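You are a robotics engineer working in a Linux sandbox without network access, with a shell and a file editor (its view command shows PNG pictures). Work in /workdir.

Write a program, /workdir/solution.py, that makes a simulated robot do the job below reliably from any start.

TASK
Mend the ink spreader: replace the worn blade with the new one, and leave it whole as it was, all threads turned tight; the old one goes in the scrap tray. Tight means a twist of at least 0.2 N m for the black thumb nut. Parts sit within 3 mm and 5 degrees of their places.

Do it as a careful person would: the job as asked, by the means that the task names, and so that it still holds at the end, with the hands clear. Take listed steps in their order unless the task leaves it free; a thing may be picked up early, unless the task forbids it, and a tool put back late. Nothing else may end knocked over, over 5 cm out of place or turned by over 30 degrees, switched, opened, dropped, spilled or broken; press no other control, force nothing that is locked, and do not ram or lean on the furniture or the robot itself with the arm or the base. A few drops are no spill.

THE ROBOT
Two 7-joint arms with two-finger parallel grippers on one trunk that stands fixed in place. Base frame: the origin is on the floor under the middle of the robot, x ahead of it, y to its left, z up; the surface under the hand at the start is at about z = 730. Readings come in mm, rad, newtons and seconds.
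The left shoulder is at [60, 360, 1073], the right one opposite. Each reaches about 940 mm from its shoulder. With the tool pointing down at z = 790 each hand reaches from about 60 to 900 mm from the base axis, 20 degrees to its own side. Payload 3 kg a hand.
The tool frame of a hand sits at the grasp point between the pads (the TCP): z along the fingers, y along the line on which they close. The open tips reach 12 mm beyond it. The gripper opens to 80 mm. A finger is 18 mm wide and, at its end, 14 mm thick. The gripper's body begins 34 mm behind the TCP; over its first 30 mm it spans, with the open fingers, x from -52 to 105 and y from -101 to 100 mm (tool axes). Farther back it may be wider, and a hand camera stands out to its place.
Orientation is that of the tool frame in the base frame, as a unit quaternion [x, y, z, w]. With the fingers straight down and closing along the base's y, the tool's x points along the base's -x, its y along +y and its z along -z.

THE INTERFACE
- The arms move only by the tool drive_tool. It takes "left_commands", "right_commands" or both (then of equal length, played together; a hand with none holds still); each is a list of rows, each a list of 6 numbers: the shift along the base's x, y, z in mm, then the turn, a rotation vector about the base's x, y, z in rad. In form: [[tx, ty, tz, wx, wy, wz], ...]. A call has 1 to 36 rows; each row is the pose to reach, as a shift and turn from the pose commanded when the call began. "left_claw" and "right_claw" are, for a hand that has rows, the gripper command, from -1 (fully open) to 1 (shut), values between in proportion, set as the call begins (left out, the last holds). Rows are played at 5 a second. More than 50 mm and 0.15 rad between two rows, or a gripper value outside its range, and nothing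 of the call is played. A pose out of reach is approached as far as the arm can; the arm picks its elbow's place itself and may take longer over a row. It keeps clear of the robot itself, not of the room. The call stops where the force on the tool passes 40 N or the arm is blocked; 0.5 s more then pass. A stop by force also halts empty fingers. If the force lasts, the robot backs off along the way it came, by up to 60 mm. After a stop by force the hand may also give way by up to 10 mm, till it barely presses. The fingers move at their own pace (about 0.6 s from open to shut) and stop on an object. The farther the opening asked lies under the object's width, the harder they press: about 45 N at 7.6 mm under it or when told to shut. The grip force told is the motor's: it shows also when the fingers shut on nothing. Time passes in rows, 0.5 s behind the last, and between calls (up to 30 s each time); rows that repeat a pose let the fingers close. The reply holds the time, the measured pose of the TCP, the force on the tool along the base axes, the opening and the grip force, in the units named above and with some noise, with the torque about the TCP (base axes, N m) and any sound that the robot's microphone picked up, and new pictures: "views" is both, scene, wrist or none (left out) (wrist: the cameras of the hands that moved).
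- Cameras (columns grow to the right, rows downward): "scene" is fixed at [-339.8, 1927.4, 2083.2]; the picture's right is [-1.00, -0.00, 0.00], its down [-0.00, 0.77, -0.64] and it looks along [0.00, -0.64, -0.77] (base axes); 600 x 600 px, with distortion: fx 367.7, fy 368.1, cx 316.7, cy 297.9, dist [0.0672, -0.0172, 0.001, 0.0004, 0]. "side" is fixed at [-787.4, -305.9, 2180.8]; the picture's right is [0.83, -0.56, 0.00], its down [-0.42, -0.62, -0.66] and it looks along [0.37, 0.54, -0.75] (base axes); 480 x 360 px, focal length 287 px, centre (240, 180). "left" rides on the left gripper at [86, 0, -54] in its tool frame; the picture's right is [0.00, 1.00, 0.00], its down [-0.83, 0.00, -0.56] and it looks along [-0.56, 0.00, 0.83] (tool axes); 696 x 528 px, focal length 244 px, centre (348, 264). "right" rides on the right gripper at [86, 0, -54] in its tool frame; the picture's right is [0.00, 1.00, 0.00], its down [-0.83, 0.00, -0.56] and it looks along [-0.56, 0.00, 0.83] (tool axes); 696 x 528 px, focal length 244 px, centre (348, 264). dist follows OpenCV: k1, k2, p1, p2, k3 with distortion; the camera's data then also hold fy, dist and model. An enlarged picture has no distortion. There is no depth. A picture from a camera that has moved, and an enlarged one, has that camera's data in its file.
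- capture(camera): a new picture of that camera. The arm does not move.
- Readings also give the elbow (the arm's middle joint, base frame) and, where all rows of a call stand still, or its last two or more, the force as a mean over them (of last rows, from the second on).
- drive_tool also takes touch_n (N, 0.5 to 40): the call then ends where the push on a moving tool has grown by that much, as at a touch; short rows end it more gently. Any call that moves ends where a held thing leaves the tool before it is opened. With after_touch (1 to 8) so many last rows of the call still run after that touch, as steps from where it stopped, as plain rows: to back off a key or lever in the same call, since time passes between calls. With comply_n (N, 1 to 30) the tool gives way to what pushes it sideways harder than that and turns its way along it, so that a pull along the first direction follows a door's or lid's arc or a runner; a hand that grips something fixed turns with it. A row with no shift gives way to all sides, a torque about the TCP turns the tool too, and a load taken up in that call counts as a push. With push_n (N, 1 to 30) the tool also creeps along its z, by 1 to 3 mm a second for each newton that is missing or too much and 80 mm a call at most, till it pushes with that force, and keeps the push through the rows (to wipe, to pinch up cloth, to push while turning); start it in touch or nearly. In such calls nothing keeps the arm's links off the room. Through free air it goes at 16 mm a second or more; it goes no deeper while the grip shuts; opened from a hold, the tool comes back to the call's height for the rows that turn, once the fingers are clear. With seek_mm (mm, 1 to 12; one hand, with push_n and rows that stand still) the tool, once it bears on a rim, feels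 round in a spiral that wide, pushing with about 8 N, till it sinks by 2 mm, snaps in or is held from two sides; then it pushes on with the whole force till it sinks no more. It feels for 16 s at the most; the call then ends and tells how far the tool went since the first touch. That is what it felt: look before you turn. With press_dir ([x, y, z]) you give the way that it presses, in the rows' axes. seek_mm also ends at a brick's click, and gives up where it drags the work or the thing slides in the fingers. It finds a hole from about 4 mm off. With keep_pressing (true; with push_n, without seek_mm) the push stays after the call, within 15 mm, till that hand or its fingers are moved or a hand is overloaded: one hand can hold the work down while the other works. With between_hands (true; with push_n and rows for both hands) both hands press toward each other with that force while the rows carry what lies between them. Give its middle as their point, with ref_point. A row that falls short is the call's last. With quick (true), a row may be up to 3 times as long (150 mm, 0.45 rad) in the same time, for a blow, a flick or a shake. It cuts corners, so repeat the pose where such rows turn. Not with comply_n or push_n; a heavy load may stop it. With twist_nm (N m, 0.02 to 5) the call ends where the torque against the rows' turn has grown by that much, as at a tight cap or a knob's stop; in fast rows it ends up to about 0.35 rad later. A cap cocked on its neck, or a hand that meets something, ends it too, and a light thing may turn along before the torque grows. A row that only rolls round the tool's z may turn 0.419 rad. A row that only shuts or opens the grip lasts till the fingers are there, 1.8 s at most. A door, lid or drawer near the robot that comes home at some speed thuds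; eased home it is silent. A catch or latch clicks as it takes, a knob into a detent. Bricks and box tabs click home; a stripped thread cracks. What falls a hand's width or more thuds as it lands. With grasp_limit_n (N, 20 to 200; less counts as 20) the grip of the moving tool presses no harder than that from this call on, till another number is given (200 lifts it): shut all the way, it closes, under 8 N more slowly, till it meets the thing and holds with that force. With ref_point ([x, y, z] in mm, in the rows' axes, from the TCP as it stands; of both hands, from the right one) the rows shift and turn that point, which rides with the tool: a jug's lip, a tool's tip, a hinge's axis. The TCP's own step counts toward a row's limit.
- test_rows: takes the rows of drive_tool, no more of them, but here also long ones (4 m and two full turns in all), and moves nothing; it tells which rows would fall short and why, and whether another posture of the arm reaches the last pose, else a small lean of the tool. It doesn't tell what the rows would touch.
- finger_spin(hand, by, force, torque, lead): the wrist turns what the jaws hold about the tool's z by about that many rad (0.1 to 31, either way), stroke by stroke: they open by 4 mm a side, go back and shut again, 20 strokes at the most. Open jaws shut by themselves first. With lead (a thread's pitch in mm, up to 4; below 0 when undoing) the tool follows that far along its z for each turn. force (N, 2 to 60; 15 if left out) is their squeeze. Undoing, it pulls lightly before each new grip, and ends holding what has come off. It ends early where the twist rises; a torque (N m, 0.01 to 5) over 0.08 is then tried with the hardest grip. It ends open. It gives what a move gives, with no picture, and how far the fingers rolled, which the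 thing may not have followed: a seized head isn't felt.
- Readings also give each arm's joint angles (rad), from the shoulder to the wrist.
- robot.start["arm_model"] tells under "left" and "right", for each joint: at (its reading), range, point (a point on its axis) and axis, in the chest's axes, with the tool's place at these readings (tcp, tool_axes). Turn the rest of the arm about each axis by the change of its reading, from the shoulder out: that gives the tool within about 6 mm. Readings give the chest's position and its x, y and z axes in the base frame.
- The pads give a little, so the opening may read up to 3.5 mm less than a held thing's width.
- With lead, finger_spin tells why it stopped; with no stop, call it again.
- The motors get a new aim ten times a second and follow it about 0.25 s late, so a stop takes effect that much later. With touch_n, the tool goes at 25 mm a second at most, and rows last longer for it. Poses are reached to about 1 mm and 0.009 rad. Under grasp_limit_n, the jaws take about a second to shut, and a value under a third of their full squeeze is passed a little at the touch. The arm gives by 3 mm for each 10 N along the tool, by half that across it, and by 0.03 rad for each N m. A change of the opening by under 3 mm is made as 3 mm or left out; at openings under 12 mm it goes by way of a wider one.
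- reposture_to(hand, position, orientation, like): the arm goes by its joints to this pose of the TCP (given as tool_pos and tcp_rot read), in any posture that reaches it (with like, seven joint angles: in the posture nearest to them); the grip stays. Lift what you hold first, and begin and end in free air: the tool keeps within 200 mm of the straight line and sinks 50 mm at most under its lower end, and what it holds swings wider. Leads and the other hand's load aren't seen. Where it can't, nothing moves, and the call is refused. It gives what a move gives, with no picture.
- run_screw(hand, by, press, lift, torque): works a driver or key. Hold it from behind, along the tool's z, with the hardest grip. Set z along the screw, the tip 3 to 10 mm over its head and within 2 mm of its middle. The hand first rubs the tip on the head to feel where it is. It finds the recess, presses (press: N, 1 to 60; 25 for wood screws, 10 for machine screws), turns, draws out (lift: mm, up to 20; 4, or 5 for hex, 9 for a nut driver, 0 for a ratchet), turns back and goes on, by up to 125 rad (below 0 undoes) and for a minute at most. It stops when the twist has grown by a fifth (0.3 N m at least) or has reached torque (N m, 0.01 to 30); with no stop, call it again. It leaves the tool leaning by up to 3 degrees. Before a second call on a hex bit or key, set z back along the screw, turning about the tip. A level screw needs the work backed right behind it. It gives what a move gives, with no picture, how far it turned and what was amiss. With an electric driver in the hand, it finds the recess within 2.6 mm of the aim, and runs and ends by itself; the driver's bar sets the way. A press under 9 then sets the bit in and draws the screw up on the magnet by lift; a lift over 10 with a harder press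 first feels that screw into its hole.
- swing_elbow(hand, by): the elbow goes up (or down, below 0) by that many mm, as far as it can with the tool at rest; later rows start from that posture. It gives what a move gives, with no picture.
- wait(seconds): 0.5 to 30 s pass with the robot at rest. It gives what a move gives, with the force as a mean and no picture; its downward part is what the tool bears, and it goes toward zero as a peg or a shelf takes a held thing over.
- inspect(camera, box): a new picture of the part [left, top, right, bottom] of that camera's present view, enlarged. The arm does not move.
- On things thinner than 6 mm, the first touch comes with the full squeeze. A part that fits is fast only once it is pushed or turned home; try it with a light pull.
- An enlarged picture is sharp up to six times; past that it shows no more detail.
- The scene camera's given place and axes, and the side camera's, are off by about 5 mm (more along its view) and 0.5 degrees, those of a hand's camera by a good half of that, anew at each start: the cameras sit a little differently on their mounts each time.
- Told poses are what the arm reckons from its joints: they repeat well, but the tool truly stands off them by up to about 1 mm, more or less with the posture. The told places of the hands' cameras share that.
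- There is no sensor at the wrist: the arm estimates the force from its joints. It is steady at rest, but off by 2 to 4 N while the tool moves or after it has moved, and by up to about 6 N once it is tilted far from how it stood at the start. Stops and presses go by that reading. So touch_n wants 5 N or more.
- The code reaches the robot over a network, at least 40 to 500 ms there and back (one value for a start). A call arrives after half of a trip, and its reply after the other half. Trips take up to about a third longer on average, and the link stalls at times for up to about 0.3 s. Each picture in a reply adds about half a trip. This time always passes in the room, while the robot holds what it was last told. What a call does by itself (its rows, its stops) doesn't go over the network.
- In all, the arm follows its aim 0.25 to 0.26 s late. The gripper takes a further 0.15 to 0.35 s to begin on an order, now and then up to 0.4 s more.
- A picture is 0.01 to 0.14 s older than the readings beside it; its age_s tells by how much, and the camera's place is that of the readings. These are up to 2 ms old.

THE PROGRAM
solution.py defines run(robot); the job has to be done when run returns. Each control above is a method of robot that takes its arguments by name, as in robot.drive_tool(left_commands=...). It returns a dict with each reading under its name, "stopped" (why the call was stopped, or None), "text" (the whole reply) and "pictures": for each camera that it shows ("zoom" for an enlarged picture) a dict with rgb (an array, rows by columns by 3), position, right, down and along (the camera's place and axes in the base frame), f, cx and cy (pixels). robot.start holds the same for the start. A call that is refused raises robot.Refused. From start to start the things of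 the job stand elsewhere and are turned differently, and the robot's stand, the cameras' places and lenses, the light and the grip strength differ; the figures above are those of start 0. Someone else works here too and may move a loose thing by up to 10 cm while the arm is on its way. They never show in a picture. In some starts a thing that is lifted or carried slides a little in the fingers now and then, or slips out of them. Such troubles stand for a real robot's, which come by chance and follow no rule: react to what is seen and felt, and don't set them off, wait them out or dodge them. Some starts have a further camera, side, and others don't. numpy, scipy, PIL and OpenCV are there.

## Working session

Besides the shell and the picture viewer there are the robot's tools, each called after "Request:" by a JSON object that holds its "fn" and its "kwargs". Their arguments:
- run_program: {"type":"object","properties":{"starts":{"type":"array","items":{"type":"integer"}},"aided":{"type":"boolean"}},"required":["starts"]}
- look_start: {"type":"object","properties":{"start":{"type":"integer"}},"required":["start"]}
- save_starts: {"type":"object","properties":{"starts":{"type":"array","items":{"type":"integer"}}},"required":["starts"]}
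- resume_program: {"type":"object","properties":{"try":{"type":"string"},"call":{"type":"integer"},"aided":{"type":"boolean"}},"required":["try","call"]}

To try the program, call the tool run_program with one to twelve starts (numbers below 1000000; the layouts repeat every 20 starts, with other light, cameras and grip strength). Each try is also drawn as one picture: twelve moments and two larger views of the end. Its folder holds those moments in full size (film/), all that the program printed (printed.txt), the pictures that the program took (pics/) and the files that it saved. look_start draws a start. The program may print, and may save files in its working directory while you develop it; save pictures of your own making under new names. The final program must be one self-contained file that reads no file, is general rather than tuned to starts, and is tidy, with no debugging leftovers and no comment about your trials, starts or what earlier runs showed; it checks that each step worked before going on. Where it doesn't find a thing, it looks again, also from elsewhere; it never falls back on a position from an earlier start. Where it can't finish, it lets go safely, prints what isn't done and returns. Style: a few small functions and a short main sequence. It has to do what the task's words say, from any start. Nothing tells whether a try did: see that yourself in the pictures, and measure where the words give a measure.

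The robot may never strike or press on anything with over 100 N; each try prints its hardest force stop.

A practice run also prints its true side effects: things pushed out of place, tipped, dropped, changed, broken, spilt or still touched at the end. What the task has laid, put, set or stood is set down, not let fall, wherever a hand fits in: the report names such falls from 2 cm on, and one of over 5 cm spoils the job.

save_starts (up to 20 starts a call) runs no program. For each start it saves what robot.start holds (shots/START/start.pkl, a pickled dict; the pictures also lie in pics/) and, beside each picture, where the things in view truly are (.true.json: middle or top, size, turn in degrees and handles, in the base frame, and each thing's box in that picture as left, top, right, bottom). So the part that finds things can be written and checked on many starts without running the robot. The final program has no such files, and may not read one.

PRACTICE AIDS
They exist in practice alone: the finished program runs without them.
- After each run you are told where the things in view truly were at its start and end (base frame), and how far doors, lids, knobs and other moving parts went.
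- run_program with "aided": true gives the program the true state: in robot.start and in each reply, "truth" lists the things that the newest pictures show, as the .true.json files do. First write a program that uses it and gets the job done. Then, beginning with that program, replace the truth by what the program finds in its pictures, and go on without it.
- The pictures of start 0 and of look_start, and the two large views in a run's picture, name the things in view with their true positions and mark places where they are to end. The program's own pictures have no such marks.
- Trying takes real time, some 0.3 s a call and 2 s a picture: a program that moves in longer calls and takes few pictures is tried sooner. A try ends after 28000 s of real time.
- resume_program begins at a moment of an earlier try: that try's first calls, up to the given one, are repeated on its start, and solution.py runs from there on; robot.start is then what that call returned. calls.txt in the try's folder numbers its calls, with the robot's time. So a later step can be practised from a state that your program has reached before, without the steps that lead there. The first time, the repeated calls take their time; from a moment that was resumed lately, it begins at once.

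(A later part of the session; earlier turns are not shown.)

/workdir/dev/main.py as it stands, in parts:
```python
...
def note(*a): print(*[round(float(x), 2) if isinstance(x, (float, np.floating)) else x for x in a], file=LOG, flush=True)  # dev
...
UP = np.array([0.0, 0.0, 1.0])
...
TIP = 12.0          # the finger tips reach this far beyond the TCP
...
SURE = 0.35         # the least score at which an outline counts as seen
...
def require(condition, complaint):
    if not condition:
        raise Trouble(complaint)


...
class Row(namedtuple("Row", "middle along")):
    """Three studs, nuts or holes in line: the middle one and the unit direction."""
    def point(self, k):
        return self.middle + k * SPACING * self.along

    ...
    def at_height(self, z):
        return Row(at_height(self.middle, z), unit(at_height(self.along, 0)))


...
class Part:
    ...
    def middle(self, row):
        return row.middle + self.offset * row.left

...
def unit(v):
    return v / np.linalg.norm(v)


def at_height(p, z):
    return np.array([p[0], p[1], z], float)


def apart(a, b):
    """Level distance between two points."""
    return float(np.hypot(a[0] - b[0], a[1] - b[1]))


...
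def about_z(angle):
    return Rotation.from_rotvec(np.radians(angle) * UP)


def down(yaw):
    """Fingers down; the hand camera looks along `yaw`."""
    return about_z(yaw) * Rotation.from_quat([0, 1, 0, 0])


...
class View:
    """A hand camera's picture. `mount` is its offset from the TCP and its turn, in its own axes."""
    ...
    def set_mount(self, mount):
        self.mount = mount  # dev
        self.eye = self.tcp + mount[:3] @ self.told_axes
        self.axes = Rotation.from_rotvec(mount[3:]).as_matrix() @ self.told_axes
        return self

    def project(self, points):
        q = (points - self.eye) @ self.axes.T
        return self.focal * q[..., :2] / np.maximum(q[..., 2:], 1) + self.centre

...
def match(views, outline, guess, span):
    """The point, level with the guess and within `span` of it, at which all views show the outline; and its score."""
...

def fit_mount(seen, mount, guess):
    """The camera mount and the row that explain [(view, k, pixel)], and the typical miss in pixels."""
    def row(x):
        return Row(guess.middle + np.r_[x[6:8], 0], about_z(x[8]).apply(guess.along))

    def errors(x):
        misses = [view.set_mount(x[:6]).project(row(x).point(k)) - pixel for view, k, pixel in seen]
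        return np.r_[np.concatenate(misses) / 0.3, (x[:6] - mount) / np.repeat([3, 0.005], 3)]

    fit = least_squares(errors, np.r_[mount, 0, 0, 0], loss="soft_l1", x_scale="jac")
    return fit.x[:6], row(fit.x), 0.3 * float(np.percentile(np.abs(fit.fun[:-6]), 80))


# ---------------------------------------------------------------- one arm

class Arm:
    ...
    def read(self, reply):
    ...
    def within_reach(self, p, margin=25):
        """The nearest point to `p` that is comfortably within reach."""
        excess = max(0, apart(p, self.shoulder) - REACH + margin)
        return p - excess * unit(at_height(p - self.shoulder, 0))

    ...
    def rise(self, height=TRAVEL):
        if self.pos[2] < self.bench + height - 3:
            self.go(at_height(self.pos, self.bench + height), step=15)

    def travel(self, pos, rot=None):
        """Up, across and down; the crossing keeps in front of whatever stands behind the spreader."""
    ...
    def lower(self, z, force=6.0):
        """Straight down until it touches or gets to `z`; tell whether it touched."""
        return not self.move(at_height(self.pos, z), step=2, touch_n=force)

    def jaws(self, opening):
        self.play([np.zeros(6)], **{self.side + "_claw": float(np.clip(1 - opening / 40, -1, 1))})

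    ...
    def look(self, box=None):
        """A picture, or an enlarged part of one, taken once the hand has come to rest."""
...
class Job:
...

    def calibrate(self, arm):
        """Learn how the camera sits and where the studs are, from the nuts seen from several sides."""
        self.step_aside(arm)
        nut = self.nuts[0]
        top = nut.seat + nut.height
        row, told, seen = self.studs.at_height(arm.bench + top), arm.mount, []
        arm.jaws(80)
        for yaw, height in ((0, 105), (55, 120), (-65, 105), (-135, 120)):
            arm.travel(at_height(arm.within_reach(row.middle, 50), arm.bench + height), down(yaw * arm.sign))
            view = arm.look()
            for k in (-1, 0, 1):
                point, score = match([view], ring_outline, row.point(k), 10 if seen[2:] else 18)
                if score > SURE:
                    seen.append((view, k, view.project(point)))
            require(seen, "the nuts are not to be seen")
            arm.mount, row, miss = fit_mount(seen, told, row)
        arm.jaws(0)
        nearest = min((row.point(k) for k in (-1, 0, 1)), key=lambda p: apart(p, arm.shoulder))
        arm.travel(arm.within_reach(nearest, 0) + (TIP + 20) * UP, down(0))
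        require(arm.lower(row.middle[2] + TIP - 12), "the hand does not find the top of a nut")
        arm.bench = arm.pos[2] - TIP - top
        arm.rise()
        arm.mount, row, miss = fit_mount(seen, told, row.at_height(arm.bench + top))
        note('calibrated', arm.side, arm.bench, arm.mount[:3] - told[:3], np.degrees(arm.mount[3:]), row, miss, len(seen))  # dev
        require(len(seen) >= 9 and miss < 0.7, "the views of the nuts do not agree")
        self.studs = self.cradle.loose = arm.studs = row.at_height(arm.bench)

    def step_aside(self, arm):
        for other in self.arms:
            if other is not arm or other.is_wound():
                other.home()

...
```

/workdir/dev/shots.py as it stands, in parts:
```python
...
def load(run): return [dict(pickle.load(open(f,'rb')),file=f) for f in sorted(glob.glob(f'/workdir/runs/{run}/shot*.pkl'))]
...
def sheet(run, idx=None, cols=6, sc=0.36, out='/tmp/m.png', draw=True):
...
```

```bash
cd /workdir && cat dev/devtail.py dev/build.py dev/x_drop.py dev/shots.py dev/sum.py; cat runs/025_start60/log.txt; cat runs/025_start66/log.txt
```

```text
class Counted:
    def __init__(s, robot, calls=0): s._r, s.calls, s.start, s.Refused = robot, calls, robot.start, robot.Refused
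    def __getattr__(s, name):
        f = getattr(s._r, name)
        def call(*a, **k):
            s.calls += 1
            return f(*a, **k)
        return call
def _plain(x):
    if isinstance(x, Row): return ('Row', x.middle, x.along)
    if isinstance(x, Rotation): return ('Rot', x.as_quat())
    return x
def _rich(x):
    if isinstance(x, tuple) and x and isinstance(x[0], str) and x[0] == 'Row': return Row(x[1], x[2])
    if isinstance(x, tuple) and x and isinstance(x[0], str) and x[0] == 'Rot': return Rotation.from_quat(x[1])
    return x
def _parts(job): return [*job.nuts, job.bar, job.worn, job.new, job.tray, job.cradle]
def dump(job, i, robot):
    P = _parts(job)
    d = dict(calls=robot.calls, step=i, shots=len(SHOTS), studs=_plain(job.studs), room=job.bare, centre=None if job.spots is None else job.spots.mean((0, 1)),
             parts=[{k: _plain(v) for k, v in vars(p).items()} for p in P],
             arms=[{k: (P.index(v) if k == 'load' and v else _plain(v)) for k, v in vars(a).items() if k not in ('robot', 'first_view')} for a in job.arms],
             first=[dict(f=a.first_view.focal, cx=a.first_view.centre[0] + .5, cy=a.first_view.centre[1] + .5, right=a.first_view.told_axes[0], down=a.first_view.told_axes[1], along=a.first_view.told_axes[2], tcp=a.first_view.tcp) for a in job.arms])
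    pickle.dump(d, open('state%02d.pkl' % i, 'wb'))
def restore(robot, d):
    real = robot.start
    fake = dict(real, pictures={s: dict(f, rgb=np.zeros((528, 696, 3)), position=f['tcp']) for s, f in zip(('left', 'right'), d['first'])})
    for a in d['arms']: fake.update({k: v for k, v in a['reply'].items() if k.startswith(a['side']) or k in ('t', 'text', 'stopped')})
    robot.start = fake; job = Job(robot); P = _parts(job)
    for p, q in zip(P, d['parts']): p.loose = _rich(q['loose']); p.undone = q.get('undone', 0)
    for a, q, f in zip(job.arms, d['arms'], d['first']):
        vars(a).update({k: (P[v] if k == 'load' and v is not None else _rich(v)) for k, v in q.items()}); a.first_view.tcp = f['tcp']
    job.studs = _rich(d['studs']); job.bare = d['room'] > 0; job.spots = d['centre'] + grid(400, 2)
    robot.calls = d['calls']; SHOTS.extend([''] * d['shots'])
    return job
_run = run
def run(robot):
    import traceback
    try: _run(Counted(robot))
    except Exception: note(traceback.format_exc()); raise
import sys, re, pickle, base64, zlib
# build.py dev | final | resume STATE.pkl [extra.py]
src = open('/workdir/dev/main.py').read(); mode = sys.argv[1]
if mode == 'final':
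    out = ''.join(l for l in src.splitlines(True) if not l.rstrip().endswith('# dev'))
else:
    out = src + open('/workdir/dev/devtail.py').read()
if mode == 'resume':
    d = pickle.load(open(sys.argv[2], 'rb'))
    out += '\nimport base64, zlib\nSTATE = pickle.loads(zlib.decompress(base64.b64decode(%r)))\n' % base64.b64encode(zlib.compress(pickle.dumps(d)))
    out = out.replace('    job = Job(robot)\n', '    job = restore(robot, STATE)\n', 1).replace("        note('=====', index,", "        if index < STATE['step']: continue\n        note('=====', index,", 1)
    if len(sys.argv) > 3: out += open(sys.argv[3]).read()
    print('resume at call', d['calls'])
open('/workdir/solution.py', 'w').write(out); compile(out, 's', 'exec'); print(len(out.splitlines()), 'lines')

import random
def _run(robot):
    job = Job(robot); rnd = random.Random(int(robot.start['right_tool_pos'][0] * 1000) + int(job.arms[0].first_view.rgb.sum()))
    job.survey()
    for arm in job.arms: job.calibrate(arm)
    def drop(arm, goal):
        part = arm.load; arm.rise()
        share = rnd.choice([0, 0, 0.1, 0.2, 0.35]); way = at_height(goal - arm.pos, 0)
        if share: arm.go(arm.pos + share * way)
        arm.jaws(part.width + 4); robot.wait(seconds=1); arm.load = None
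        arm.jaws(80); arm.travel(arm.within_reach(at_height(job.studs.middle + [-40, 0, 0], 900)), down(0))
        r = robot.capture(camera=arm.side); keep(View(r['pictures'][arm.side], arm.pos, arm.mount), 'drop')
        name = {'thumb nut': 'black thumb nut', 'clamp bar': 'long clamp bar'}.get(part.name, part.name)
        note('DROP', part.name, part.stud, 'moved', round(share * np.linalg.norm(way)), [(np.round(np.array(t['centre']) - job.studs.middle).tolist(), t['yaw'], t['tilt']) for t in r['truth'] if t['name'] == name])
        return r
    real_park = job.park
    which = rnd.choice(['nuts', 'strips'])
    try:
        if which == 'nuts':
            job.park = lambda arm, users=(): drop(arm, job.place_for(arm.load, [arm]).middle)
        for nut in job.nuts: job.unscrew(nut)
        if which == 'strips':
            part = rnd.choice([job.bar, job.worn])
            if part is job.worn: job.lift_bar()
            for i in range(6):
                goal = job.tray.loose.middle if part is job.worn else job.place_for(part, job.arms[:1]).middle
                arm = job.carrier(part, goal); job.pick(arm, part); r = drop(arm, goal)
                t = [t for t in r['truth'] if t['name'].endswith(part.name)][0]
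                if t['centre'][2] > BENCH + part.seat + 7 or apart(t['centre'], part.middle(job.studs)) > 3: break
    except Trouble as t: note('TROUBLE', t)
    job.stand_clear()
import pickle, glob, cv2, numpy as np, sys; sys.path.insert(0, "/workdir/dev")
def load(run): return [dict(pickle.load(open(f,'rb')),file=f) for f in sorted(glob.glob(f'/workdir/runs/{run}/shot*.pkl'))]
def mont(ims, out, cols, sc=1., labels=None):
    o=[]
    for i,a in enumerate(ims):
        a=cv2.resize(np.ascontiguousarray(a),None,fx=sc,fy=sc,interpolation=cv2.INTER_AREA if sc<1 else cv2.INTER_CUBIC) if sc!=1 else np.array(a)
        if a.ndim==2: a=np.dstack([a]*3)
        if labels: cv2.putText(a,str(labels[i]),(3,12),0,0.42,(255,255,0),1)
        o.append(a)
    H=max(a.shape[0] for a in o)+2; W=max(a.shape[1] for a in o)+2
    o=[np.pad(a,((0,H-a.shape[0]),(0,W-a.shape[1]),(0,0))) for a in o]
    while len(o)%cols: o.append(np.zeros_like(o[0]))
    cv2.imwrite(out,np.vstack([np.hstack(o[i:i+cols]) for i in range(0,len(o),cols)])[...,::-1])
def sheet(run, idx=None, cols=6, sc=0.36, out='/tmp/m.png', draw=True):
    import os; cwd=os.getcwd(); os.chdir('/tmp'); import main as M; os.chdir(cwd)
    S={int(s['file'][-7:-4]):s for s in load(run)}; ims=[]; lab=[]
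    for i in (idx or sorted(S)):
        s=S[i]; im=np.ascontiguousarray(s['rgb']).copy()
        if 'guess' in s and draw:
            v=M.View(s,s['tool'],s['mount'])
            for u in v.project(getattr(M,s['tag'])(s['guess']+s.get('shift',0),v.eye)[:,0]): cv2.circle(im,tuple(int(round(x)) for x in u),2,(255,0,255),-1)
        ims.append(cv2.resize(im,(int(696*sc),int(528*sc)),interpolation=cv2.INTER_AREA)); lab.append('%d %s %s'%(i,s['tag'][:4],'%.2f'%s['score'] if 'score' in s else ''))
    mont(ims,out,cols,1,lab)
import sys, re, glob, numpy as np
for d in sorted(sum((glob.glob('/workdir/runs/%s*' % a) for a in sys.argv[1:]), [])):
    try: L = open(d + '/log.txt').read().splitlines()
    except FileNotFoundError: print(d, 'no log'); continue
    print('##', d.split('/')[-1])
    sc = {}
    for l in L:
        m = re.match(r'\s+match \d+ (\w+) \[.*?\] \[(.*?)\] ([\d.]+)', l)
        if m: sc.setdefault(m[1][:4], []).append(float(m[3]))
    print('  scores', {k: [float(x) for x in sorted(v)[:5]] for k, v in sc.items()})
    print('  grip', np.median([float(re.search(r' w \S+ (\S+)', l)[1]) for l in L if l.startswith('  stroke')] or [0]),
          'calib', [l.split()[-2:] for l in L if l.startswith('calibrated')],
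          'studs miss', [l.split()[-1] for l in L if l.startswith('   studs')],
          'max measure miss', max([float(l.split()[-1]) for l in L if l.startswith('   measure')] or [0]))
    print('  spins', sum(l.startswith('  spin') for l in L), 'slow strokes', [int(float(re.search(r'yaw (\S+)', l)[1])) for l in L if l.startswith('  stroke') and 'torque grew' in l])
    for l in L:
        if l.startswith(('TROUBLE', '   STOP', '   seat error', '   nut bottom', 'Traceback')): print('  ', l[:170].strip())
   row Row(middle=array([733. ,  92.5, 788.2]), along=array([0., 1., 0.])) 0.11
     orange 0.72
   row Row(middle=array([727. ,  95. , 788.2]), along=array([ 0., -1.,  0.])) 0.18
     orange 0.01
     orange 0.64
   row Row(middle=array([733.5,  93. , 788.2]), along=array([-0.01,  1.  ,  0.  ])) 0.13
     orange 0.73
   row None 0.0
   row Row(middle=array([733. ,  93. , 788.2]), along=array([0., 1., 0.])) 0.19
     orange 0.69
   row Row(middle=array([727. ,  95. , 788.2]), along=array([ 0., -1.,  0.])) 0.15
     orange 0.02
     orange 0.66
    oblong 4 new blade [646.6 -97.8 739. ] 10.0 0.58
    oblong 4 new blade [ 639. -105.  739.] 13.5 0.93
    oblong 4 new blade [648. -99. 739.] 10.5 0.63
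    oblong 4 new blade [ 639.   -105.67  739.  ] 13.5 0.93
    oblong 4 new blade [645. -98. 739.] 11.5 0.5
    oblong 4 new blade [ 639. -105.  739.] 13.5 0.94
    oblong 4 scrap tray [684. 313. 755.] 4.0 0.88
    oblong 4 scrap tray [751.47 258.39 755.  ] 38.0 0.35
    oblong 4 scrap tray [684. 311. 755.] 4.5 0.84
    oblong 4 scrap tray [670. 285. 755.] 4.0 0.72
    oblong 4 scrap tray [686.33 311.67 755.  ] 4.5 0.87
    oblong 4 scrap tray [702.5 287.  755. ] 38.0 0.65
survey Row(middle=array([733.,  93., 730.]), along=array([0., 1., 0.])) Row(middle=array([ 639., -105.,  739.]), along=array([0.97, 0.23, 0.  ])) Row(middle=array([684., 313., 755.]), along=array([1.  , 0.07, 0.  ]))
    match 6 ring_outline [733.   28.  788.2] [ 1.02 -0.81] 0.88 
    match 7 ring_outline [733.   93.  788.2] [1.11 0.27] 0.87 
    match 8 ring_outline [733.  158.  788.2] [1.26 1.41] 0.87 
    match 10 ring_outline [732.59  28.25 788.2 ] [-3.11  0.  ] 0.88 
    match 11 ring_outline [732.68  93.25 788.2 ] [-3.2  -0.11] 0.86 
    match 12 ring_outline [732.78 158.25 788.2 ] [-3.41 -0.67] 0.85 
    match 14 ring_outline [731.    25.18 788.2 ] [-0.36 -0.33] 0.75 
    match 15 ring_outline [731.14  90.18 788.2 ] [ 0.27 -0.06] 0.83 
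    match 16 ring_outline [731.27 155.18 788.2 ] [0.17 0.14] 0.88 
    match 18 ring_outline [730.96  25.19 788.2 ] [0.36 0.64] 0.85 
    match 19 ring_outline [731.18  90.19 788.2 ] [0.2  0.36] 0.89 
    match 20 ring_outline [731.41 155.19 788.2 ] [0.27 0.27] 0.89 
calibrated left 730.8 [-3.3  -2.13 -0.09] [ 0.2  -0.09 -0.05] Row(middle=array([731.27,  90.27, 789.  ]), along=array([0., 1., 0.])) 0.28 12
    match 22 ring_outline [731.06  25.27 788.2 ] [-0.81  0.27] 0.82 
    match 23 ring_outline [731.27  90.27 788.2 ] [-0.9   2.94] 0.82 
    match 24 ring_outline [731.47 155.27 788.2 ] [ 2.64 16.05] 0.44 
    match 26 ring_outline [725.84  10.38 788.2 ] [7.36 9.94] 0.45 
    match 27 ring_outline [722.9   75.32 788.2 ] [-8.4 10.3] 0.72 
    match 28 ring_outline [719.96 140.25 788.2 ] [-4.53  7.03] 0.79 
    match 30 ring_outline [733.7   16.16 788.2 ] [8.17 7.33] 0.83 
    match 31 ring_outline [728.88  80.99 788.2 ] [-2.97  0.92] 0.33 
    match 32 ring_outline [724.05 145.81 788.2 ] [-0.97  5.79] 0.6 
    match 34 ring_outline [734.43  23.01 788.2 ] [1.92 3.64] 0.86 
    match 35 ring_outline [724.43  87.24 788.2 ] [10.3   7.61] 0.78 
    match 36 ring_outline [714.43 151.47 788.2 ] [-9.26 -7.91] 0.43 
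calibrated right 730.7 [ 3.71 -7.55  5.81] [2.71 3.48 6.03] Row(middle=array([722.84,  90.99, 788.9 ]), along=array([-0.23,  0.97,  0.  ])) 4.46 11
Traceback (most recent call last):
  File "solution.py", line 982, in run
    try: _run(Counted(robot))
         ~~~~^^^^^^^^^^^^^^^^
  File "solution.py", line 989, in _run
    for arm in job.arms: job.calibrate(arm)
                         ~~~~~~~~~~~~~^^^^^
  File "solution.py", line 618, in calibrate
    require(len(seen) >= 9 and miss < 0.7, "the views of the nuts do not agree")
    ~~~~~~~^^^^^^^^^^^^^^^^^^^^^^^^^^^^^^^^^^^^^^^^^^^^^^^^^^^^^^^^^^^^^^^^^^^^^
  File "solution.py", line 47, in require
    raise Trouble(complaint)
<run_path>.Trouble: the views of the nuts do not agree

   row Row(middle=array([729. ,  42. , 788.2]), along=array([ 0., -1.,  0.])) 0.09
     orange 0.02
     orange 0.25
   row Row(middle=array([726. ,  39. , 788.2]), along=array([ 0., -1.,  0.])) 0.14
     orange 0.06
     orange 0.74
   row None 0.0
   row None 0.0
   row Row(middle=array([728.5,  41.5, 788.2]), along=array([-0.01,  1.  ,  0.  ])) 0.2
     orange 0.72
   row Row(middle=array([727. ,  39. , 788.2]), along=array([0., 1., 0.])) 0.16
     orange 0.73
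    oblong 4 new blade [987.5 -81.5 739. ] 90.0 0.41
    oblong 4 new blade [ 631.5 -198.5  739. ] 0.0 0.98
    oblong 4 new blade [ 631.5 -192.5  739. ] 0.0 0.76
    oblong 4 new blade [ 630.5 -198.5  739. ] 0.0 0.98
    oblong 4 new blade [ 633.17 -195.5   739.  ] 0.0 0.85
    oblong 4 new blade [ 632.5 -198.5  739. ] 0.0 0.98
    oblong 4 scrap tray [664.5 285.5 755. ] 7.0 0.95
    oblong 4 scrap tray [663.5 255.5 755. ] 7.0 0.75
    oblong 4 scrap tray [657.17 282.83 755.  ] 7.0 0.92
    oblong 4 scrap tray [657.5 279.5 755. ] 7.0 0.74
    oblong 4 scrap tray [663.5 283.5 755. ] 7.0 0.94
    oblong 4 scrap tray [666.5 256.5 755. ] 8.0 0.69
survey Row(middle=array([728.5,  41.5, 730. ]), along=array([-0.01,  1.  ,  0.  ])) Row(middle=array([ 631.5, -198.5,  739. ]), along=array([1., 0., 0.])) Row(middle=array([664.5, 285.5, 755. ]), along=array([0.99, 0.12, 0.  ]))
    match 6 ring_outline [729.  -23.5 788.2] [0.93 1.35] 0.88 
    match 7 ring_outline [728.5  41.5 788.2] [ 0.99 -0.42] 0.87 
    match 8 ring_outline [728.  106.5 788.2] [ 1.08 -2.82] 0.86 
    match 10 ring_outline [732.52 -23.73 788.2 ] [-1.42  0.67] 0.88 
    match 11 ring_outline [732.31  41.27 788.2 ] [-1.36  0.73] 0.85 
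    match 12 ring_outline [732.1  106.27 788.2 ] [-1.33  0.36] 0.83 
    match 14 ring_outline [731.11 -24.7  788.2 ] [-0.67  0.36] 0.72 
    match 15 ring_outline [731.01  40.3  788.2 ] [-0.26 -0.7 ] 0.85 
    match 16 ring_outline [730.92 105.3  788.2 ] [-0.09 -0.64] 0.87 
    match 18 ring_outline [730.74 -24.8  788.2 ] [-0.09 -0.08] 0.85 
    match 19 ring_outline [730.67  40.2  788.2 ] [ 0.09 -0.17] 0.89 
    match 20 ring_outline [730.6 105.2 788.2] [ 0.17 -0.23] 0.89 
calibrated left 729.7 [-0.82 -0.7  -3.61] [ 0.35 -0.13 -0.14] Row(middle=array([730.69,  40.12, 787.9 ]), along=array([-0.,  1.,  0.])) 0.2 12
    match 22 ring_outline [730.72 -24.88 788.2 ] [-4.05  3.57] 0.86 
    match 23 ring_outline [730.69  40.12 788.2 ] [-4.11  1.98] 0.86 
    match 24 ring_outline [730.66 105.12 788.2 ] [ 4.56 14.76] 0.41 
    match 26 ring_outline [726.37 -45.61 788.2 ] [ 6.02 10.3 ] 0.32 
    match 27 ring_outline [725.32  19.38 788.2 ] [ 6.38 -3.8 ] 0.35 
    match 28 ring_outline [724.27  84.37 788.2 ] [8.73 8.77] 0.37 
    match 30 ring_outline [729.66 -40.07 788.2 ] [0.77 5.  ] 0.82 
    match 31 ring_outline [727.39  24.89 788.2 ] [-10.3   1.8] 0.37 
    match 32 ring_outline [725.12  89.85 788.2 ] [10.3 10.1] 0.31 
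    match 34 ring_outline [730.15 -38.43 788.2 ] [-4.49  7.57] 0.41 
    match 35 ring_outline [724.42  26.32 788.2 ] [-3.64 -2.91] 0.44 
    match 36 ring_outline [718.7   91.07 788.2 ] [-3.74 -3.39] 0.56 
calibrated right 729.8 [-13.91 -31.94  17.38] [13.13  2.35  9.45] Row(middle=array([719.34,  31.05, 788.  ]), along=array([-0.26,  0.97,  0.  ])) 6.97 10
Traceback (most recent call last):
  File "solution.py", line 982, in run
    try: _run(Counted(robot))
         ~~~~^^^^^^^^^^^^^^^^
  File "solution.py", line 989, in _run
    for arm in job.arms: job.calibrate(arm)
                         ~~~~~~~~~~~~~^^^^^
  File "solution.py", line 618, in calibrate
    require(len(seen) >= 9 and miss < 0.7, "the views of the nuts do not agree")
    ~~~~~~~^^^^^^^^^^^^^^^^^^^^^^^^^^^^^^^^^^^^^^^^^^^^^^^^^^^^^^^^^^^^^^^^^^^^^
  File "solution.py", line 47, in require
    raise Trouble(complaint)
<run_path>.Trouble: the views of the nuts do not agree
```

```bash
cd /workdir/dev && python3 -c "
import shots
shots.sheet('025_start60', list(range(21,37)), cols=4, sc=0.6)
"; cp /tmp/m.png /tmp/m1.png; python3 -c "
import shots
shots.sheet('025_start66', list(range(21,29)), cols=4, sc=0.6)
"
```

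```text
(no output)
```

View /tmp/m1.png

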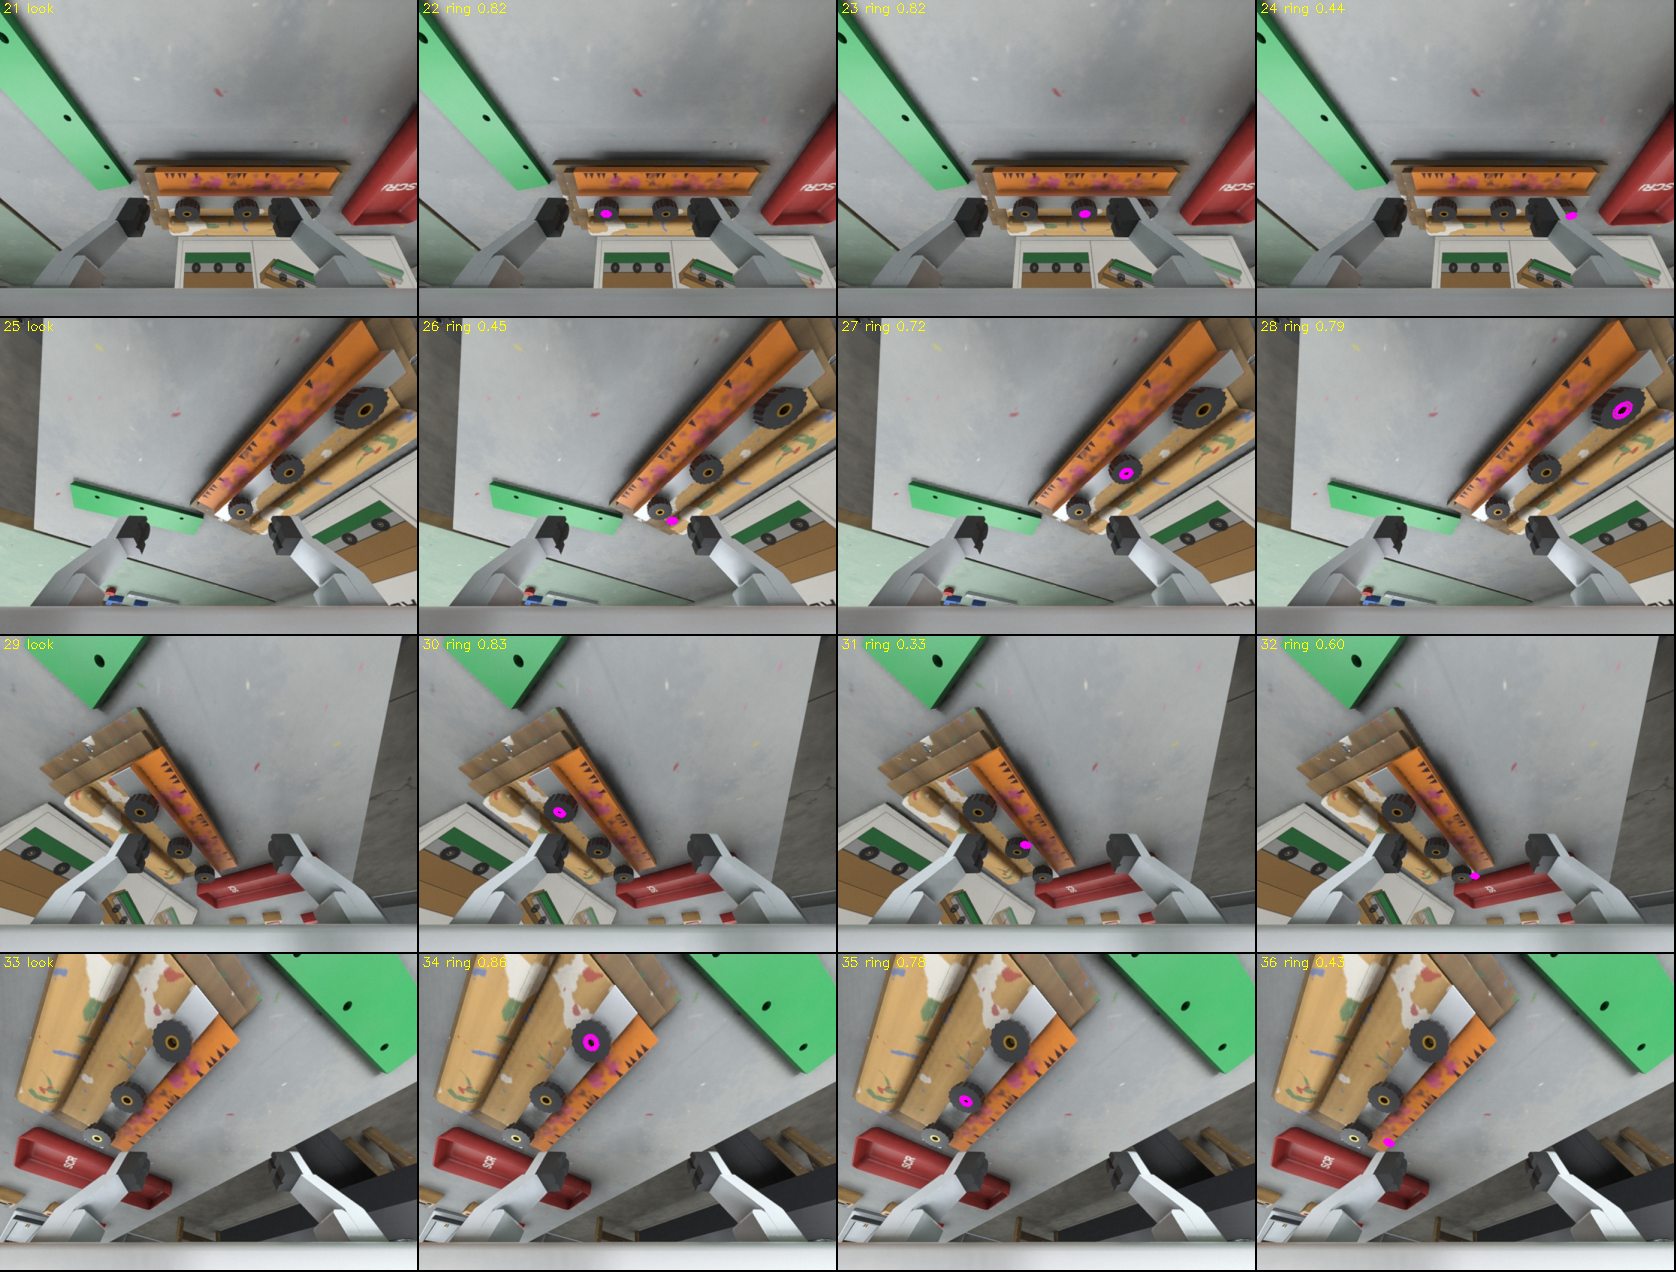

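```bash
cd /workdir && cp dev/main.py dev/main_v3.py && python3 - <<'E'
import re
s=open('dev/main.py').read()
a=s.index('    def calibrate(self, arm):'); b=s.index('    def step_aside(self, arm):')
s=s[:a]+'''    def calibrate(self, arm):
        """Learn how the camera sits and where the studs are, from the nuts seen from several sides."""
        self.step_aside(arm)
        top = self.nuts[0].seat + self.nuts[0].height
        row, views = self.studs.at_height(arm.bench + top), []
        arm.jaws(80)
        for yaw, height in ((0, 105), (55, 120), (-65, 105), (-135, 120)):
            arm.travel(at_height(arm.within_reach(row.middle, 50), arm.bench + height), down(yaw * arm.sign))
            views.append(arm.look())
        mount, row = fit_mount(views, arm.mount, row, 16)
        arm.jaws(0)
        nearest = min((row.point(k) for k in (-1, 0, 1)), key=lambda p: apart(p, arm.shoulder))
        arm.travel(arm.within_reach(nearest, 0) + (TIP + 20) * UP, down(0))
        require(arm.lower(row.middle[2] + TIP - 12), "the hand does not find the top of a nut")
        arm.bench = arm.pos[2] - TIP - top
        arm.rise()
        arm.mount, row = fit_mount(views, mount, row.at_height(arm.bench + top), 2)
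        note('calibrated', arm.side, arm.bench, arm.mount[:3], np.degrees(arm.mount[3:]), row)  # dev
        self.studs = self.cradle.loose = arm.studs = row.at_height(arm.bench)

'''+s[b:]
a=s.index('def fit_mount(seen, mount, guess):'); b=s.index('# ---------------------------------------------------------------- one arm')
s=s[:a]+'''def fit_mount(views, mount, guess, span):
    """The camera mount and the row of nuts, within `span` of the guess, that explain these views."""
    found = [(view, k, *match([view.set_mount(mount)], ring_outline, guess.point(k), span))
             for view in views for k in (-1, 0, 1)]
    seen = [(view, k, view.project(point)) for view, k, point, score in found if score > 1.5 * SURE]
    require(len(seen) >= 8, "the nuts are not to be seen")

    def row(x):
        return Row(guess.middle + np.r_[x[6:8], 0], about_z(x[8]).apply(guess.along))

    def errors(x):
        misses = [view.set_mount(x[:6]).project(row(x).point(k)) - pixel for view, k, pixel in seen]
        return np.r_[np.concatenate(misses) / 0.3, (x[:6] - mount) / np.repeat([3, 0.005], 3)]

    fit = least_squares(errors, np.r_[mount, 0, 0, 0], loss="soft_l1", x_scale="jac")
    note('   mount', len(seen), np.sort(0.3 * np.abs(fit.fun[:-6]))[-6:], min(f[3] for f in found))  # dev
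    require(np.percentile(np.abs(fit.fun[:-6]), 70) < 3, "the views of the nuts do not agree")
    return fit.x[:6], row(fit.x)


'''+s[b:]
open('dev/main.py','w').write(s)
E
cat > /tmp/cal.py <<'E'
import sys, os, glob, re, pickle, numpy as np
sys.path.insert(0,'/workdir/dev'); os.chdir('/tmp')
import main as M
M.keep=lambda *a,**k:None
out=[]
M.note=lambda *a: out.append(a) if a[0]=='   mount' else None
for d in sorted(glob.glob('/workdir/runs/02[015]_*')):
    L=open(d+'/log.txt').read().splitlines()
    m=[l for l in L if 'ring_outline' in l][:24]
    cal=[l for l in L if l.startswith('calibrated')]
    if len(m)<24: continue
    for side,o in (('left',0),('right',12)):
        idx=[int(m[o+3*i].split()[1]) for i in range(4)]
        S=[pickle.load(open(d+'/shot%03d.pkl'%i,'rb')) for i in idx]
        V=[M.View(s,s['tool'],S[0]['mount']) for s in S]
        g=[pickle.load(open(d+'/shot%03d.pkl'%(idx[0]+j),'rb'))['guess'] for j in range(3)]
        row=M.Row(g[1],M.unit(g[2]-g[0])); told=S[0]['mount']
        z=float(cal[o//12].split()[2])+58.2
        out.clear()
        try:
            mo,r=M.fit_mount(V,told,row,16); mo,r=M.fit_mount(V,mo,r.at_height(z),2)
            old=np.array(re.search(r'middle=array\(\[(.*?)\]',cal[o//12])[1].split(','),float)
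            print(d[-10:],side[0],(r.middle-old)[:2],[(a[1],a[2][-2:],round(a[3],2)) for a in out])
        except M.Trouble as t: print(d[-10:],side,'TROUBLE',t,out)
E
time python3 /tmp/cal.py
```

```text
20_start20 l [-0.01 -0.  ] [(12, array([0.21, 0.25]), 0.79), (12, array([0.18, 0.35]), 0.81)]
20_start20 r [0.03 0.02] [(12, array([0.44, 0.45]), 0.78), (12, array([0.35, 0.36]), 0.78)]
20_start22 l [0.01 0.  ] [(12, array([0.21, 0.23]), 0.84), (12, array([0.27, 0.28]), 0.83)]
20_start22 r [-0.01 -0.  ] [(12, array([0.28, 0.3 ]), 0.83), (12, array([0.33, 0.38]), 0.82)]
20_start23 l [-0.01  0.  ] [(12, array([0.25, 0.25]), 0.84), (12, array([0.26, 0.28]), 0.84)]
20_start23 r [-0.    0.01] [(12, array([0.39, 0.48]), 0.83), (12, array([0.51, 0.55]), 0.83)]
20_start24 l [-0.01 -0.01] [(12, array([0.48, 0.69]), 0.78), (12, array([0.5, 0.8]), 0.78)]
20_start24 r [-0.01  0.  ] [(12, array([0.2 , 0.24]), 0.8), (12, array([0.17, 0.17]), 0.8)]
20_start25 l [-0.01 -0.  ] [(12, array([0.25, 0.28]), 0.78), (12, array([0.22, 0.23]), 0.77)]
20_start25 r [ 0.02 -0.01] [(12, array([0.65, 0.7 ]), 0.71), (12, array([0.61, 0.69]), 0.72)]
20_start26 l [0.01 0.  ] [(12, array([0.58, 0.98]), 0.68), (12, array([0.59, 0.87]), 0.72)]
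20_start26 r [ 0.03 -0.02] [(11, array([0.34, 1.02]), 0.51), (11, array([0.36, 0.38]), 0.47)]
20_start28 l [-0.01  0.  ] [(12, array([0.43, 0.51]), 0.84), (12, array([0.39, 0.47]), 0.84)]
20_start28 r [ 0.01 -0.01] [(12, array([0.23, 0.35]), 0.82), (12, array([0.26, 0.26]), 0.82)]
20_start29 l [-0. -0.] [(12, array([0.34, 0.39]), 0.84), (12, array([0.36, 0.49]), 0.83)]
20_start29 r [-0.01  0.01] [(12, array([0.13, 0.14]), 0.83), (12, array([0.2 , 0.38]), 0.82)]
20_start30 l [ 0.01 -0.01] [(12, array([0.32, 0.85]), 0.8), (12, array([0.44, 1.04]), 0.78)]
20_start30 r [-0.02  0.02] [(12, array([0.32, 0.58]), 0.8), (12, array([0.31, 0.52]), 0.78)]
20_start31 l [-0.01  0.02] [(12, array([0.47, 0.54]), 0.8), (12, array([0.46, 0.72]), 0.81)]
20_start31 r [0.   0.01] [(12, array([0.24, 0.25]), 0.81), (12, array([0.24, 0.34]), 0.81)]
20_start34 l [0.   0.01] [(12, array([0.44, 0.56]), 0.77), (12, array([0.32, 0.56]), 0.77)]
20_start34 r [-0.01  0.  ] [(12, array([0.4 , 0.45]), 0.73), (12, array([0.37, 0.54]), 0.74)]
20_start39 l [-0.01 -0.  ] [(12, array([0.24, 0.77]), 0.75), (12, array([0.21, 0.79]), 0.74)]
20_start39 r [ 0.01 -0.02] [(12, array([0.32, 0.52]), 0.78), (12, array([0.39, 0.52]), 0.78)]
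21_start27 l [-0.  0.] [(12, array([0.23, 0.25]), 0.8), (12, array([0.23, 0.24]), 0.8)]
21_start27 r [0.   0.01] [(12, array([0.39, 0.45]), 0.83), (12, array([0.27, 0.35]), 0.83)]
21_start35 l [0.   0.02] [(12, array([0.34, 0.58]), 0.81), (12, array([0.36, 0.54]), 0.81)]
21_start35 r [ 0.01 -0.02] [(12, array([0.42, 1.27]), 0.76), (12, array([0.3 , 0.33]), 0.74)]
21_start36 l [-0.01 -0.  ] [(12, array([0.68, 1.16]), 0.75), (12, array([0.42, 0.66]), 0.73)]
21_start36 r [-0.01 -0.01] [(12, array([0.57, 0.79]), 0.72), (12, array([0.6 , 0.83]), 0.72)]
21_start38 l [-0.02 -0.  ] [(12, array([0.46, 1.06]), 0.77), (12, array([0.48, 1.18]), 0.75)]
21_start38 r [-0.01  0.01] [(12, array([0.39, 0.48]), 0.71), (12, array([0.37, 0.44]), 0.73)]
21_start40 l [-0.01  0.01] [(12, array([0.27, 0.51]), 0.84), (12, array([0.29, 0.44]), 0.83)]
21_start40 r [0.01 0.03] [(12, array([0.26, 0.27]), 0.79), (12, array([0.32, 0.38]), 0.8)]
21_start41 l [-0.06 -0.  ] [(12, array([1.23, 2.49]), 0.54), (12, array([1.07, 2.5 ]), 0.55)]
21_start41 r [ 0.01 -0.02] [(12, array([0.39, 0.51]), 0.71), (12, array([0.34, 0.43]), 0.71)]
21_start42 l [0.01 0.  ] [(12, array([0.54, 0.57]), 0.82), (12, array([0.39, 0.51]), 0.82)]
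21_start42 r [ 0.02 -0.  ] [(12, array([0.16, 0.21]), 0.84), (12, array([0.18, 0.2 ]), 0.83)]
21_start43 l [-0.  0.] [(12, array([0.33, 0.37]), 0.84), (12, array([0.28, 0.33]), 0.85)]
21_start43 r [-0.  0.] [(12, array([0.24, 0.33]), 0.84), (12, array([0.26, 0.35]), 0.84)]
21_start45 l [0.01 0.  ] [(12, array([0.2 , 0.21]), 0.78), (12, array([0.38, 0.58]), 0.77)]
21_start45 r [-0.   -0.02] [(12, array([1.12, 3.36]), 0.59), (12, array([0.91, 1.99]), 0.61)]
21_start46 l [ 0.   -0.01] [(12, array([0.15, 1.06]), 0.67), (12, array([0.22, 0.96]), 0.7)]
21_start46 r [ 0.05 -0.01] [(12, array([1.18, 3.71]), 0.53), (11, array([0.17, 0.69]), 0.52)]
21_start50 l [0.   0.01] [(12, array([0.2 , 0.26]), 0.83), (12, array([0.23, 0.26]), 0.83)]
21_start50 r [0.   0.01] [(12, array([0.46, 0.47]), 0.84), (12, array([0.47, 0.51]), 0.84)]
21_start54 l [ 0.03 -0.02] [(12, array([0.31, 0.51]), 0.69), (12, array([0.47, 1.  ]), 0.71)]
21_start54 r [ 0.03 -0.01] [(11, array([0.32, 0.51]), 0.45), (11, array([0.34, 0.51]), 0.47)]
25_start60 l [-0.  0.] [(12, array([0.48, 0.56]), 0.76), (12, array([0.43, 0.68]), 0.74)]
25_start60 r [ 8.29 -0.2 ] [(11, array([0.4 , 0.54]), 0.44), (11, array([0.32, 0.39]), 0.21)]
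25_start61 l [-0.03  0.01] [(11, array([0.26, 0.3 ]), 0.38), (11, array([0.22, 0.23]), 0.26)]
25_start61 r [0.01 0.01] [(12, array([0.32, 0.46]), 0.71), (12, array([0.4 , 0.95]), 0.72)]
25_start62 l [0.02 0.04] [(11, array([0.77, 0.8 ]), 0.51), (12, array([0.32, 0.51]), 0.83)]
25_start62 r [0.01 0.  ] [(12, array([0.4 , 0.52]), 0.84), (12, array([0.44, 0.57]), 0.85)]
25_start63 l [-0.02 -0.  ] [(12, array([0.21, 0.35]), 0.8), (12, array([0.23, 0.23]), 0.8)]
25_start63 r [-0.01 -0.01] [(12, array([0.29, 0.34]), 0.78), (12, array([0.27, 0.28]), 0.79)]
25_start64 l [ 0.01 -0.01] [(12, array([0.32, 0.42]), 0.76), (12, array([0.54, 0.89]), 0.78)]
25_start64 r [-0.   -0.01] [(12, array([0.23, 0.32]), 0.8), (12, array([0.17, 0.3 ]), 0.8)]
25_start65 l [0.01 0.  ] [(12, array([0.34, 0.55]), 0.67), (12, array([0.49, 1.14]), 0.69)]
25_start65 r [-0.02 -0.01] [(12, array([0.64, 1.07]), 0.78), (12, array([0.55, 1.19]), 0.78)]
25_start66 l [-0.01 -0.  ] [(12, array([0.46, 0.51]), 0.72), (12, array([0.4, 0.5]), 0.72)]
25_start66 r [11.57  9.18] [(11, array([0.21, 0.25]), 0.41), (11, array([0.21, 0.25]), 0.36)]
25_start67 l [ 0.01 -0.  ] [(12, array([0.37, 0.41]), 0.82), (12, array([0.43, 0.44]), 0.82)]
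25_start67 r [0.   0.01] [(12, array([0.26, 0.52]), 0.82), (12, array([0.3, 0.3]), 0.82)]
25_start68 l [-0.01 -0.01] [(12, array([0.22, 0.37]), 0.78), (12, array([0.28, 0.4 ]), 0.78)]
25_start68 r [-0.  0.] [(12, array([0.38, 0.39]), 0.82), (12, array([0.35, 0.41]), 0.82)]
25_start69 l [-0.01 -0.  ] [(12, array([0.44, 1.12]), 0.66), (12, array([0.47, 0.72]), 0.66)]
25_start69 r [-0.02 -0.  ] [(12, array([0.25, 0.26]), 0.66), (12, array([0.25, 0.32]), 0.66)]
real	3m27.938s
user	3m6.934s
sys	0m20.697s
```

```bash
cd /workdir && for r in 020_start29 021_start36 021_start50 025_start62; do echo "## $r"; grep -n -B7 -A1 "^TROUBLE" runs/$r/log.txt | grep -v "match\|oblong" | cut -c1-190 | head -24; done; ls runs/021_start36 | grep -v shot | head -30; sed -n 1,12p runs/021_start36/calls.txt
```

```text
## 020_start29
108-  spin r t 471.9 [579.6 -59.3 792.5] yaw 125.6 w 41.4 0.1 F [0.2 0.7 1.3] Tz -0.05 q [-0.1  0.6  2.  -1.2]  ['fingers rolled: -2.793', 'strokes: 2']
109-  spin r t 484.5 [578.9 -58.9 797.8] yaw 125.7 w 27.0 16.6 F [-0.2 -0.3  1.2] Tz -0.03 q [-0.1  0.6  2.  -1.2] it has come off its thread and is still held ['fingers rolled: -2.793', 'st
110-  parked r t 496.5 [500.7 -60.7 744.6] yaw 0.0 w 26.6 44.5 F [ 0.5 -0.4  1.2] Tz 0.02 q [0.3 0.2 2.2 0.8] stopped in row 11 (right hand): TOUCH 
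111-===== 6 taking the clamp bar off calls 241
112-    settle 0 [0.16 0.02 0.  ] [ 0.16 -0.16  0.03]
113-  at grip r t 508.7 [580.6 -60.3 778.3] yaw 89.8 w 36.5 0.0 F [-0.1  0.1  1. ] Tz -0.02 q [ 0.   0.5  2.  -0.7]  
114-  lifted r t 512.6 [581.2 -60.3 807.9] yaw 89.8 w 0.0 35.7 F [0.4 0.2 1.5] Tz -0.07 q [-0.   0.5  2.  -0.7] stopped in row 9 (right hand): the held thing left the tool 
115:TROUBLE the clamp bar does not come up
116-    settle 2 [-0.14 -0.08 -0.2 ] [ 0.    0.16 -0.05]
## 021_start36
132-  at grip r t 553.0 [ 560.4 -215.   745.3] yaw 18.5 w 64.0 0.1 F [-1.   0.4 -1.1] Tz -0.04 q [0.1 0.1 2.3 0.1]  
136-   measure new blade [-0.23  0.17  0.04] [ 0.01 -0.02  0.04] 0.15
137-  lifted r t 560.6 [ 560.6 -215.1  775.5] yaw 18.5 w 49.7 44.2 F [-1.1  1.1 -0.3] Tz -0.2 q [0.1 0.2 2.3 0.1]  
138-   STOP r t 562.1 [ 560.2 -214.6  817.9] yaw 18.5 w 39.4 0.0 F [-1.2 -0.8 -0.2] Tz -0.18 q [0.1 0.2 2.3 0.1] stopped in row 4 (right hand): the held thing left the tool 
139:TROUBLE a move was stopped short
## 021_start50
135-  at grip r t 599.4 [467.2  19.7 745.1] yaw 265.7 w 63.9 0.0 F [ 1.3 -0.9 -1.1] Tz 0.01 q [-0.2  1.   2.  -3.1]  
139-   measure new blade [ 0.14  0.09 -0.03] [ 0.03 -0.   -0.03] 0.12
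140-  lifted r t 607.9 [466.8  19.7 775.3] yaw 265.5 w 49.5 38.9 F [ 1.  -0.1 -3.1] Tz -0.13 q [-0.3  1.   2.1 -3.2]  
141-   STOP r t 609.8 [467.3  19.  818.2] yaw 265.2 w 12.0 0.1 F [ 2.   0.1 -1.2] Tz -0.06 q [-0.3  1.1  2.1 -3.2] stopped in row 1 (right hand): the held thing left the tool 
142:TROUBLE a move was stopped short
149-   studs [ 0.4  -0.16  0.  ] [0.07 0.   0.  ] 0.13
150:TROUBLE a move was stopped short
157-   studs [-0.01  0.14  0.  ] [-0.03 -0.    0.  ] 0.04
158:TROUBLE a move was stopped short
165-   studs [-0.1  -0.04  0.  ] [-0.03 -0.    0.  ] 0.03
166:TROUBLE a move was stopped short
173-   studs [ 0.06 -0.05  0.  ] [-0.01 -0.    0.  ] 0.08
174:TROUBLE a move was stopped short
## 025_start62
98-  stroke 4.00 r t 426.6 [681.  -59.6 791.3] yaw 125.0 w 26.5 41.9 F [ 0.8  0.3 -0.3] Tz 0.03 q [-0.1  0.6  1.6 -1.4]  
99-  spin r t 441.8 [681.1 -59.5 793.9] yaw 125.7 w 41.4 0.1 F [ 0.8 -0.3 -0.4] Tz -0.06 q [-0.   0.6  1.6 -1.4]  ['fingers rolled: -2.793', 'strokes: 2']
100-  spin r t 455.4 [680.2 -59.2 799.7] yaw 125.5 w 26.9 20.1 F [ 1.  -0.5 -0.6] Tz -0.06 q [-0.   0.6  1.6 -1.4] it has come off its thread and is still held ['fingers rolled: -2.793', 'st
101-  parked r t 467.5 [602.7 -59.4 746.3] yaw -0.0 w 26.7 40.7 F [ 1.2 -0.6 -0.2] Tz 0.07 q [0.3 0.2 1.9 0.7] stopped in row 16 (right hand): TOUCH 
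102-    settle 4 [0.04 0.16 0.1 ] [-0.24  0.08  0.09]
103-  at grip r t 483.7 [681.6 -59.4 779.4] yaw 89.8 w 36.5 0.1 F [0.4 0.3 0.6] Tz 0.06 q [ 0.1  0.4  1.6 -0.8]  
104-  lifted r t 486.1 [681.2 -59.6 798.1] yaw 89.8 w 0.0 32.1 F [-0.7 -0.2  0.2] Tz -0.18 q [ 0.1  0.5  1.6 -0.8] stopped in row 5 (right hand): the held thing left the tool 
105:TROUBLE the clamp bar does not come up
calls.txt
film
film.png
log.txt
pics
printed.txt
solution.py
state00.pkl
state01.pkl
state02.pkl
state03.pkl
state04.pkl
state05.pkl
state06.pkl
state07.pkl
state08.pkl
state09.pkl
state10.pkl
state11.pkl
state12.pkl
1 1.6 s drive_tool
2 2.6 s wait
3 2.9 s capture
4 4.9 s drive_tool
5 5.9 s wait
6 6.0 s capture
7 7.6 s drive_tool
8 8.6 s wait
9 8.7 s capture
10 10.5 s drive_tool
11 11.6 s wait
12 11.6 s capture
```

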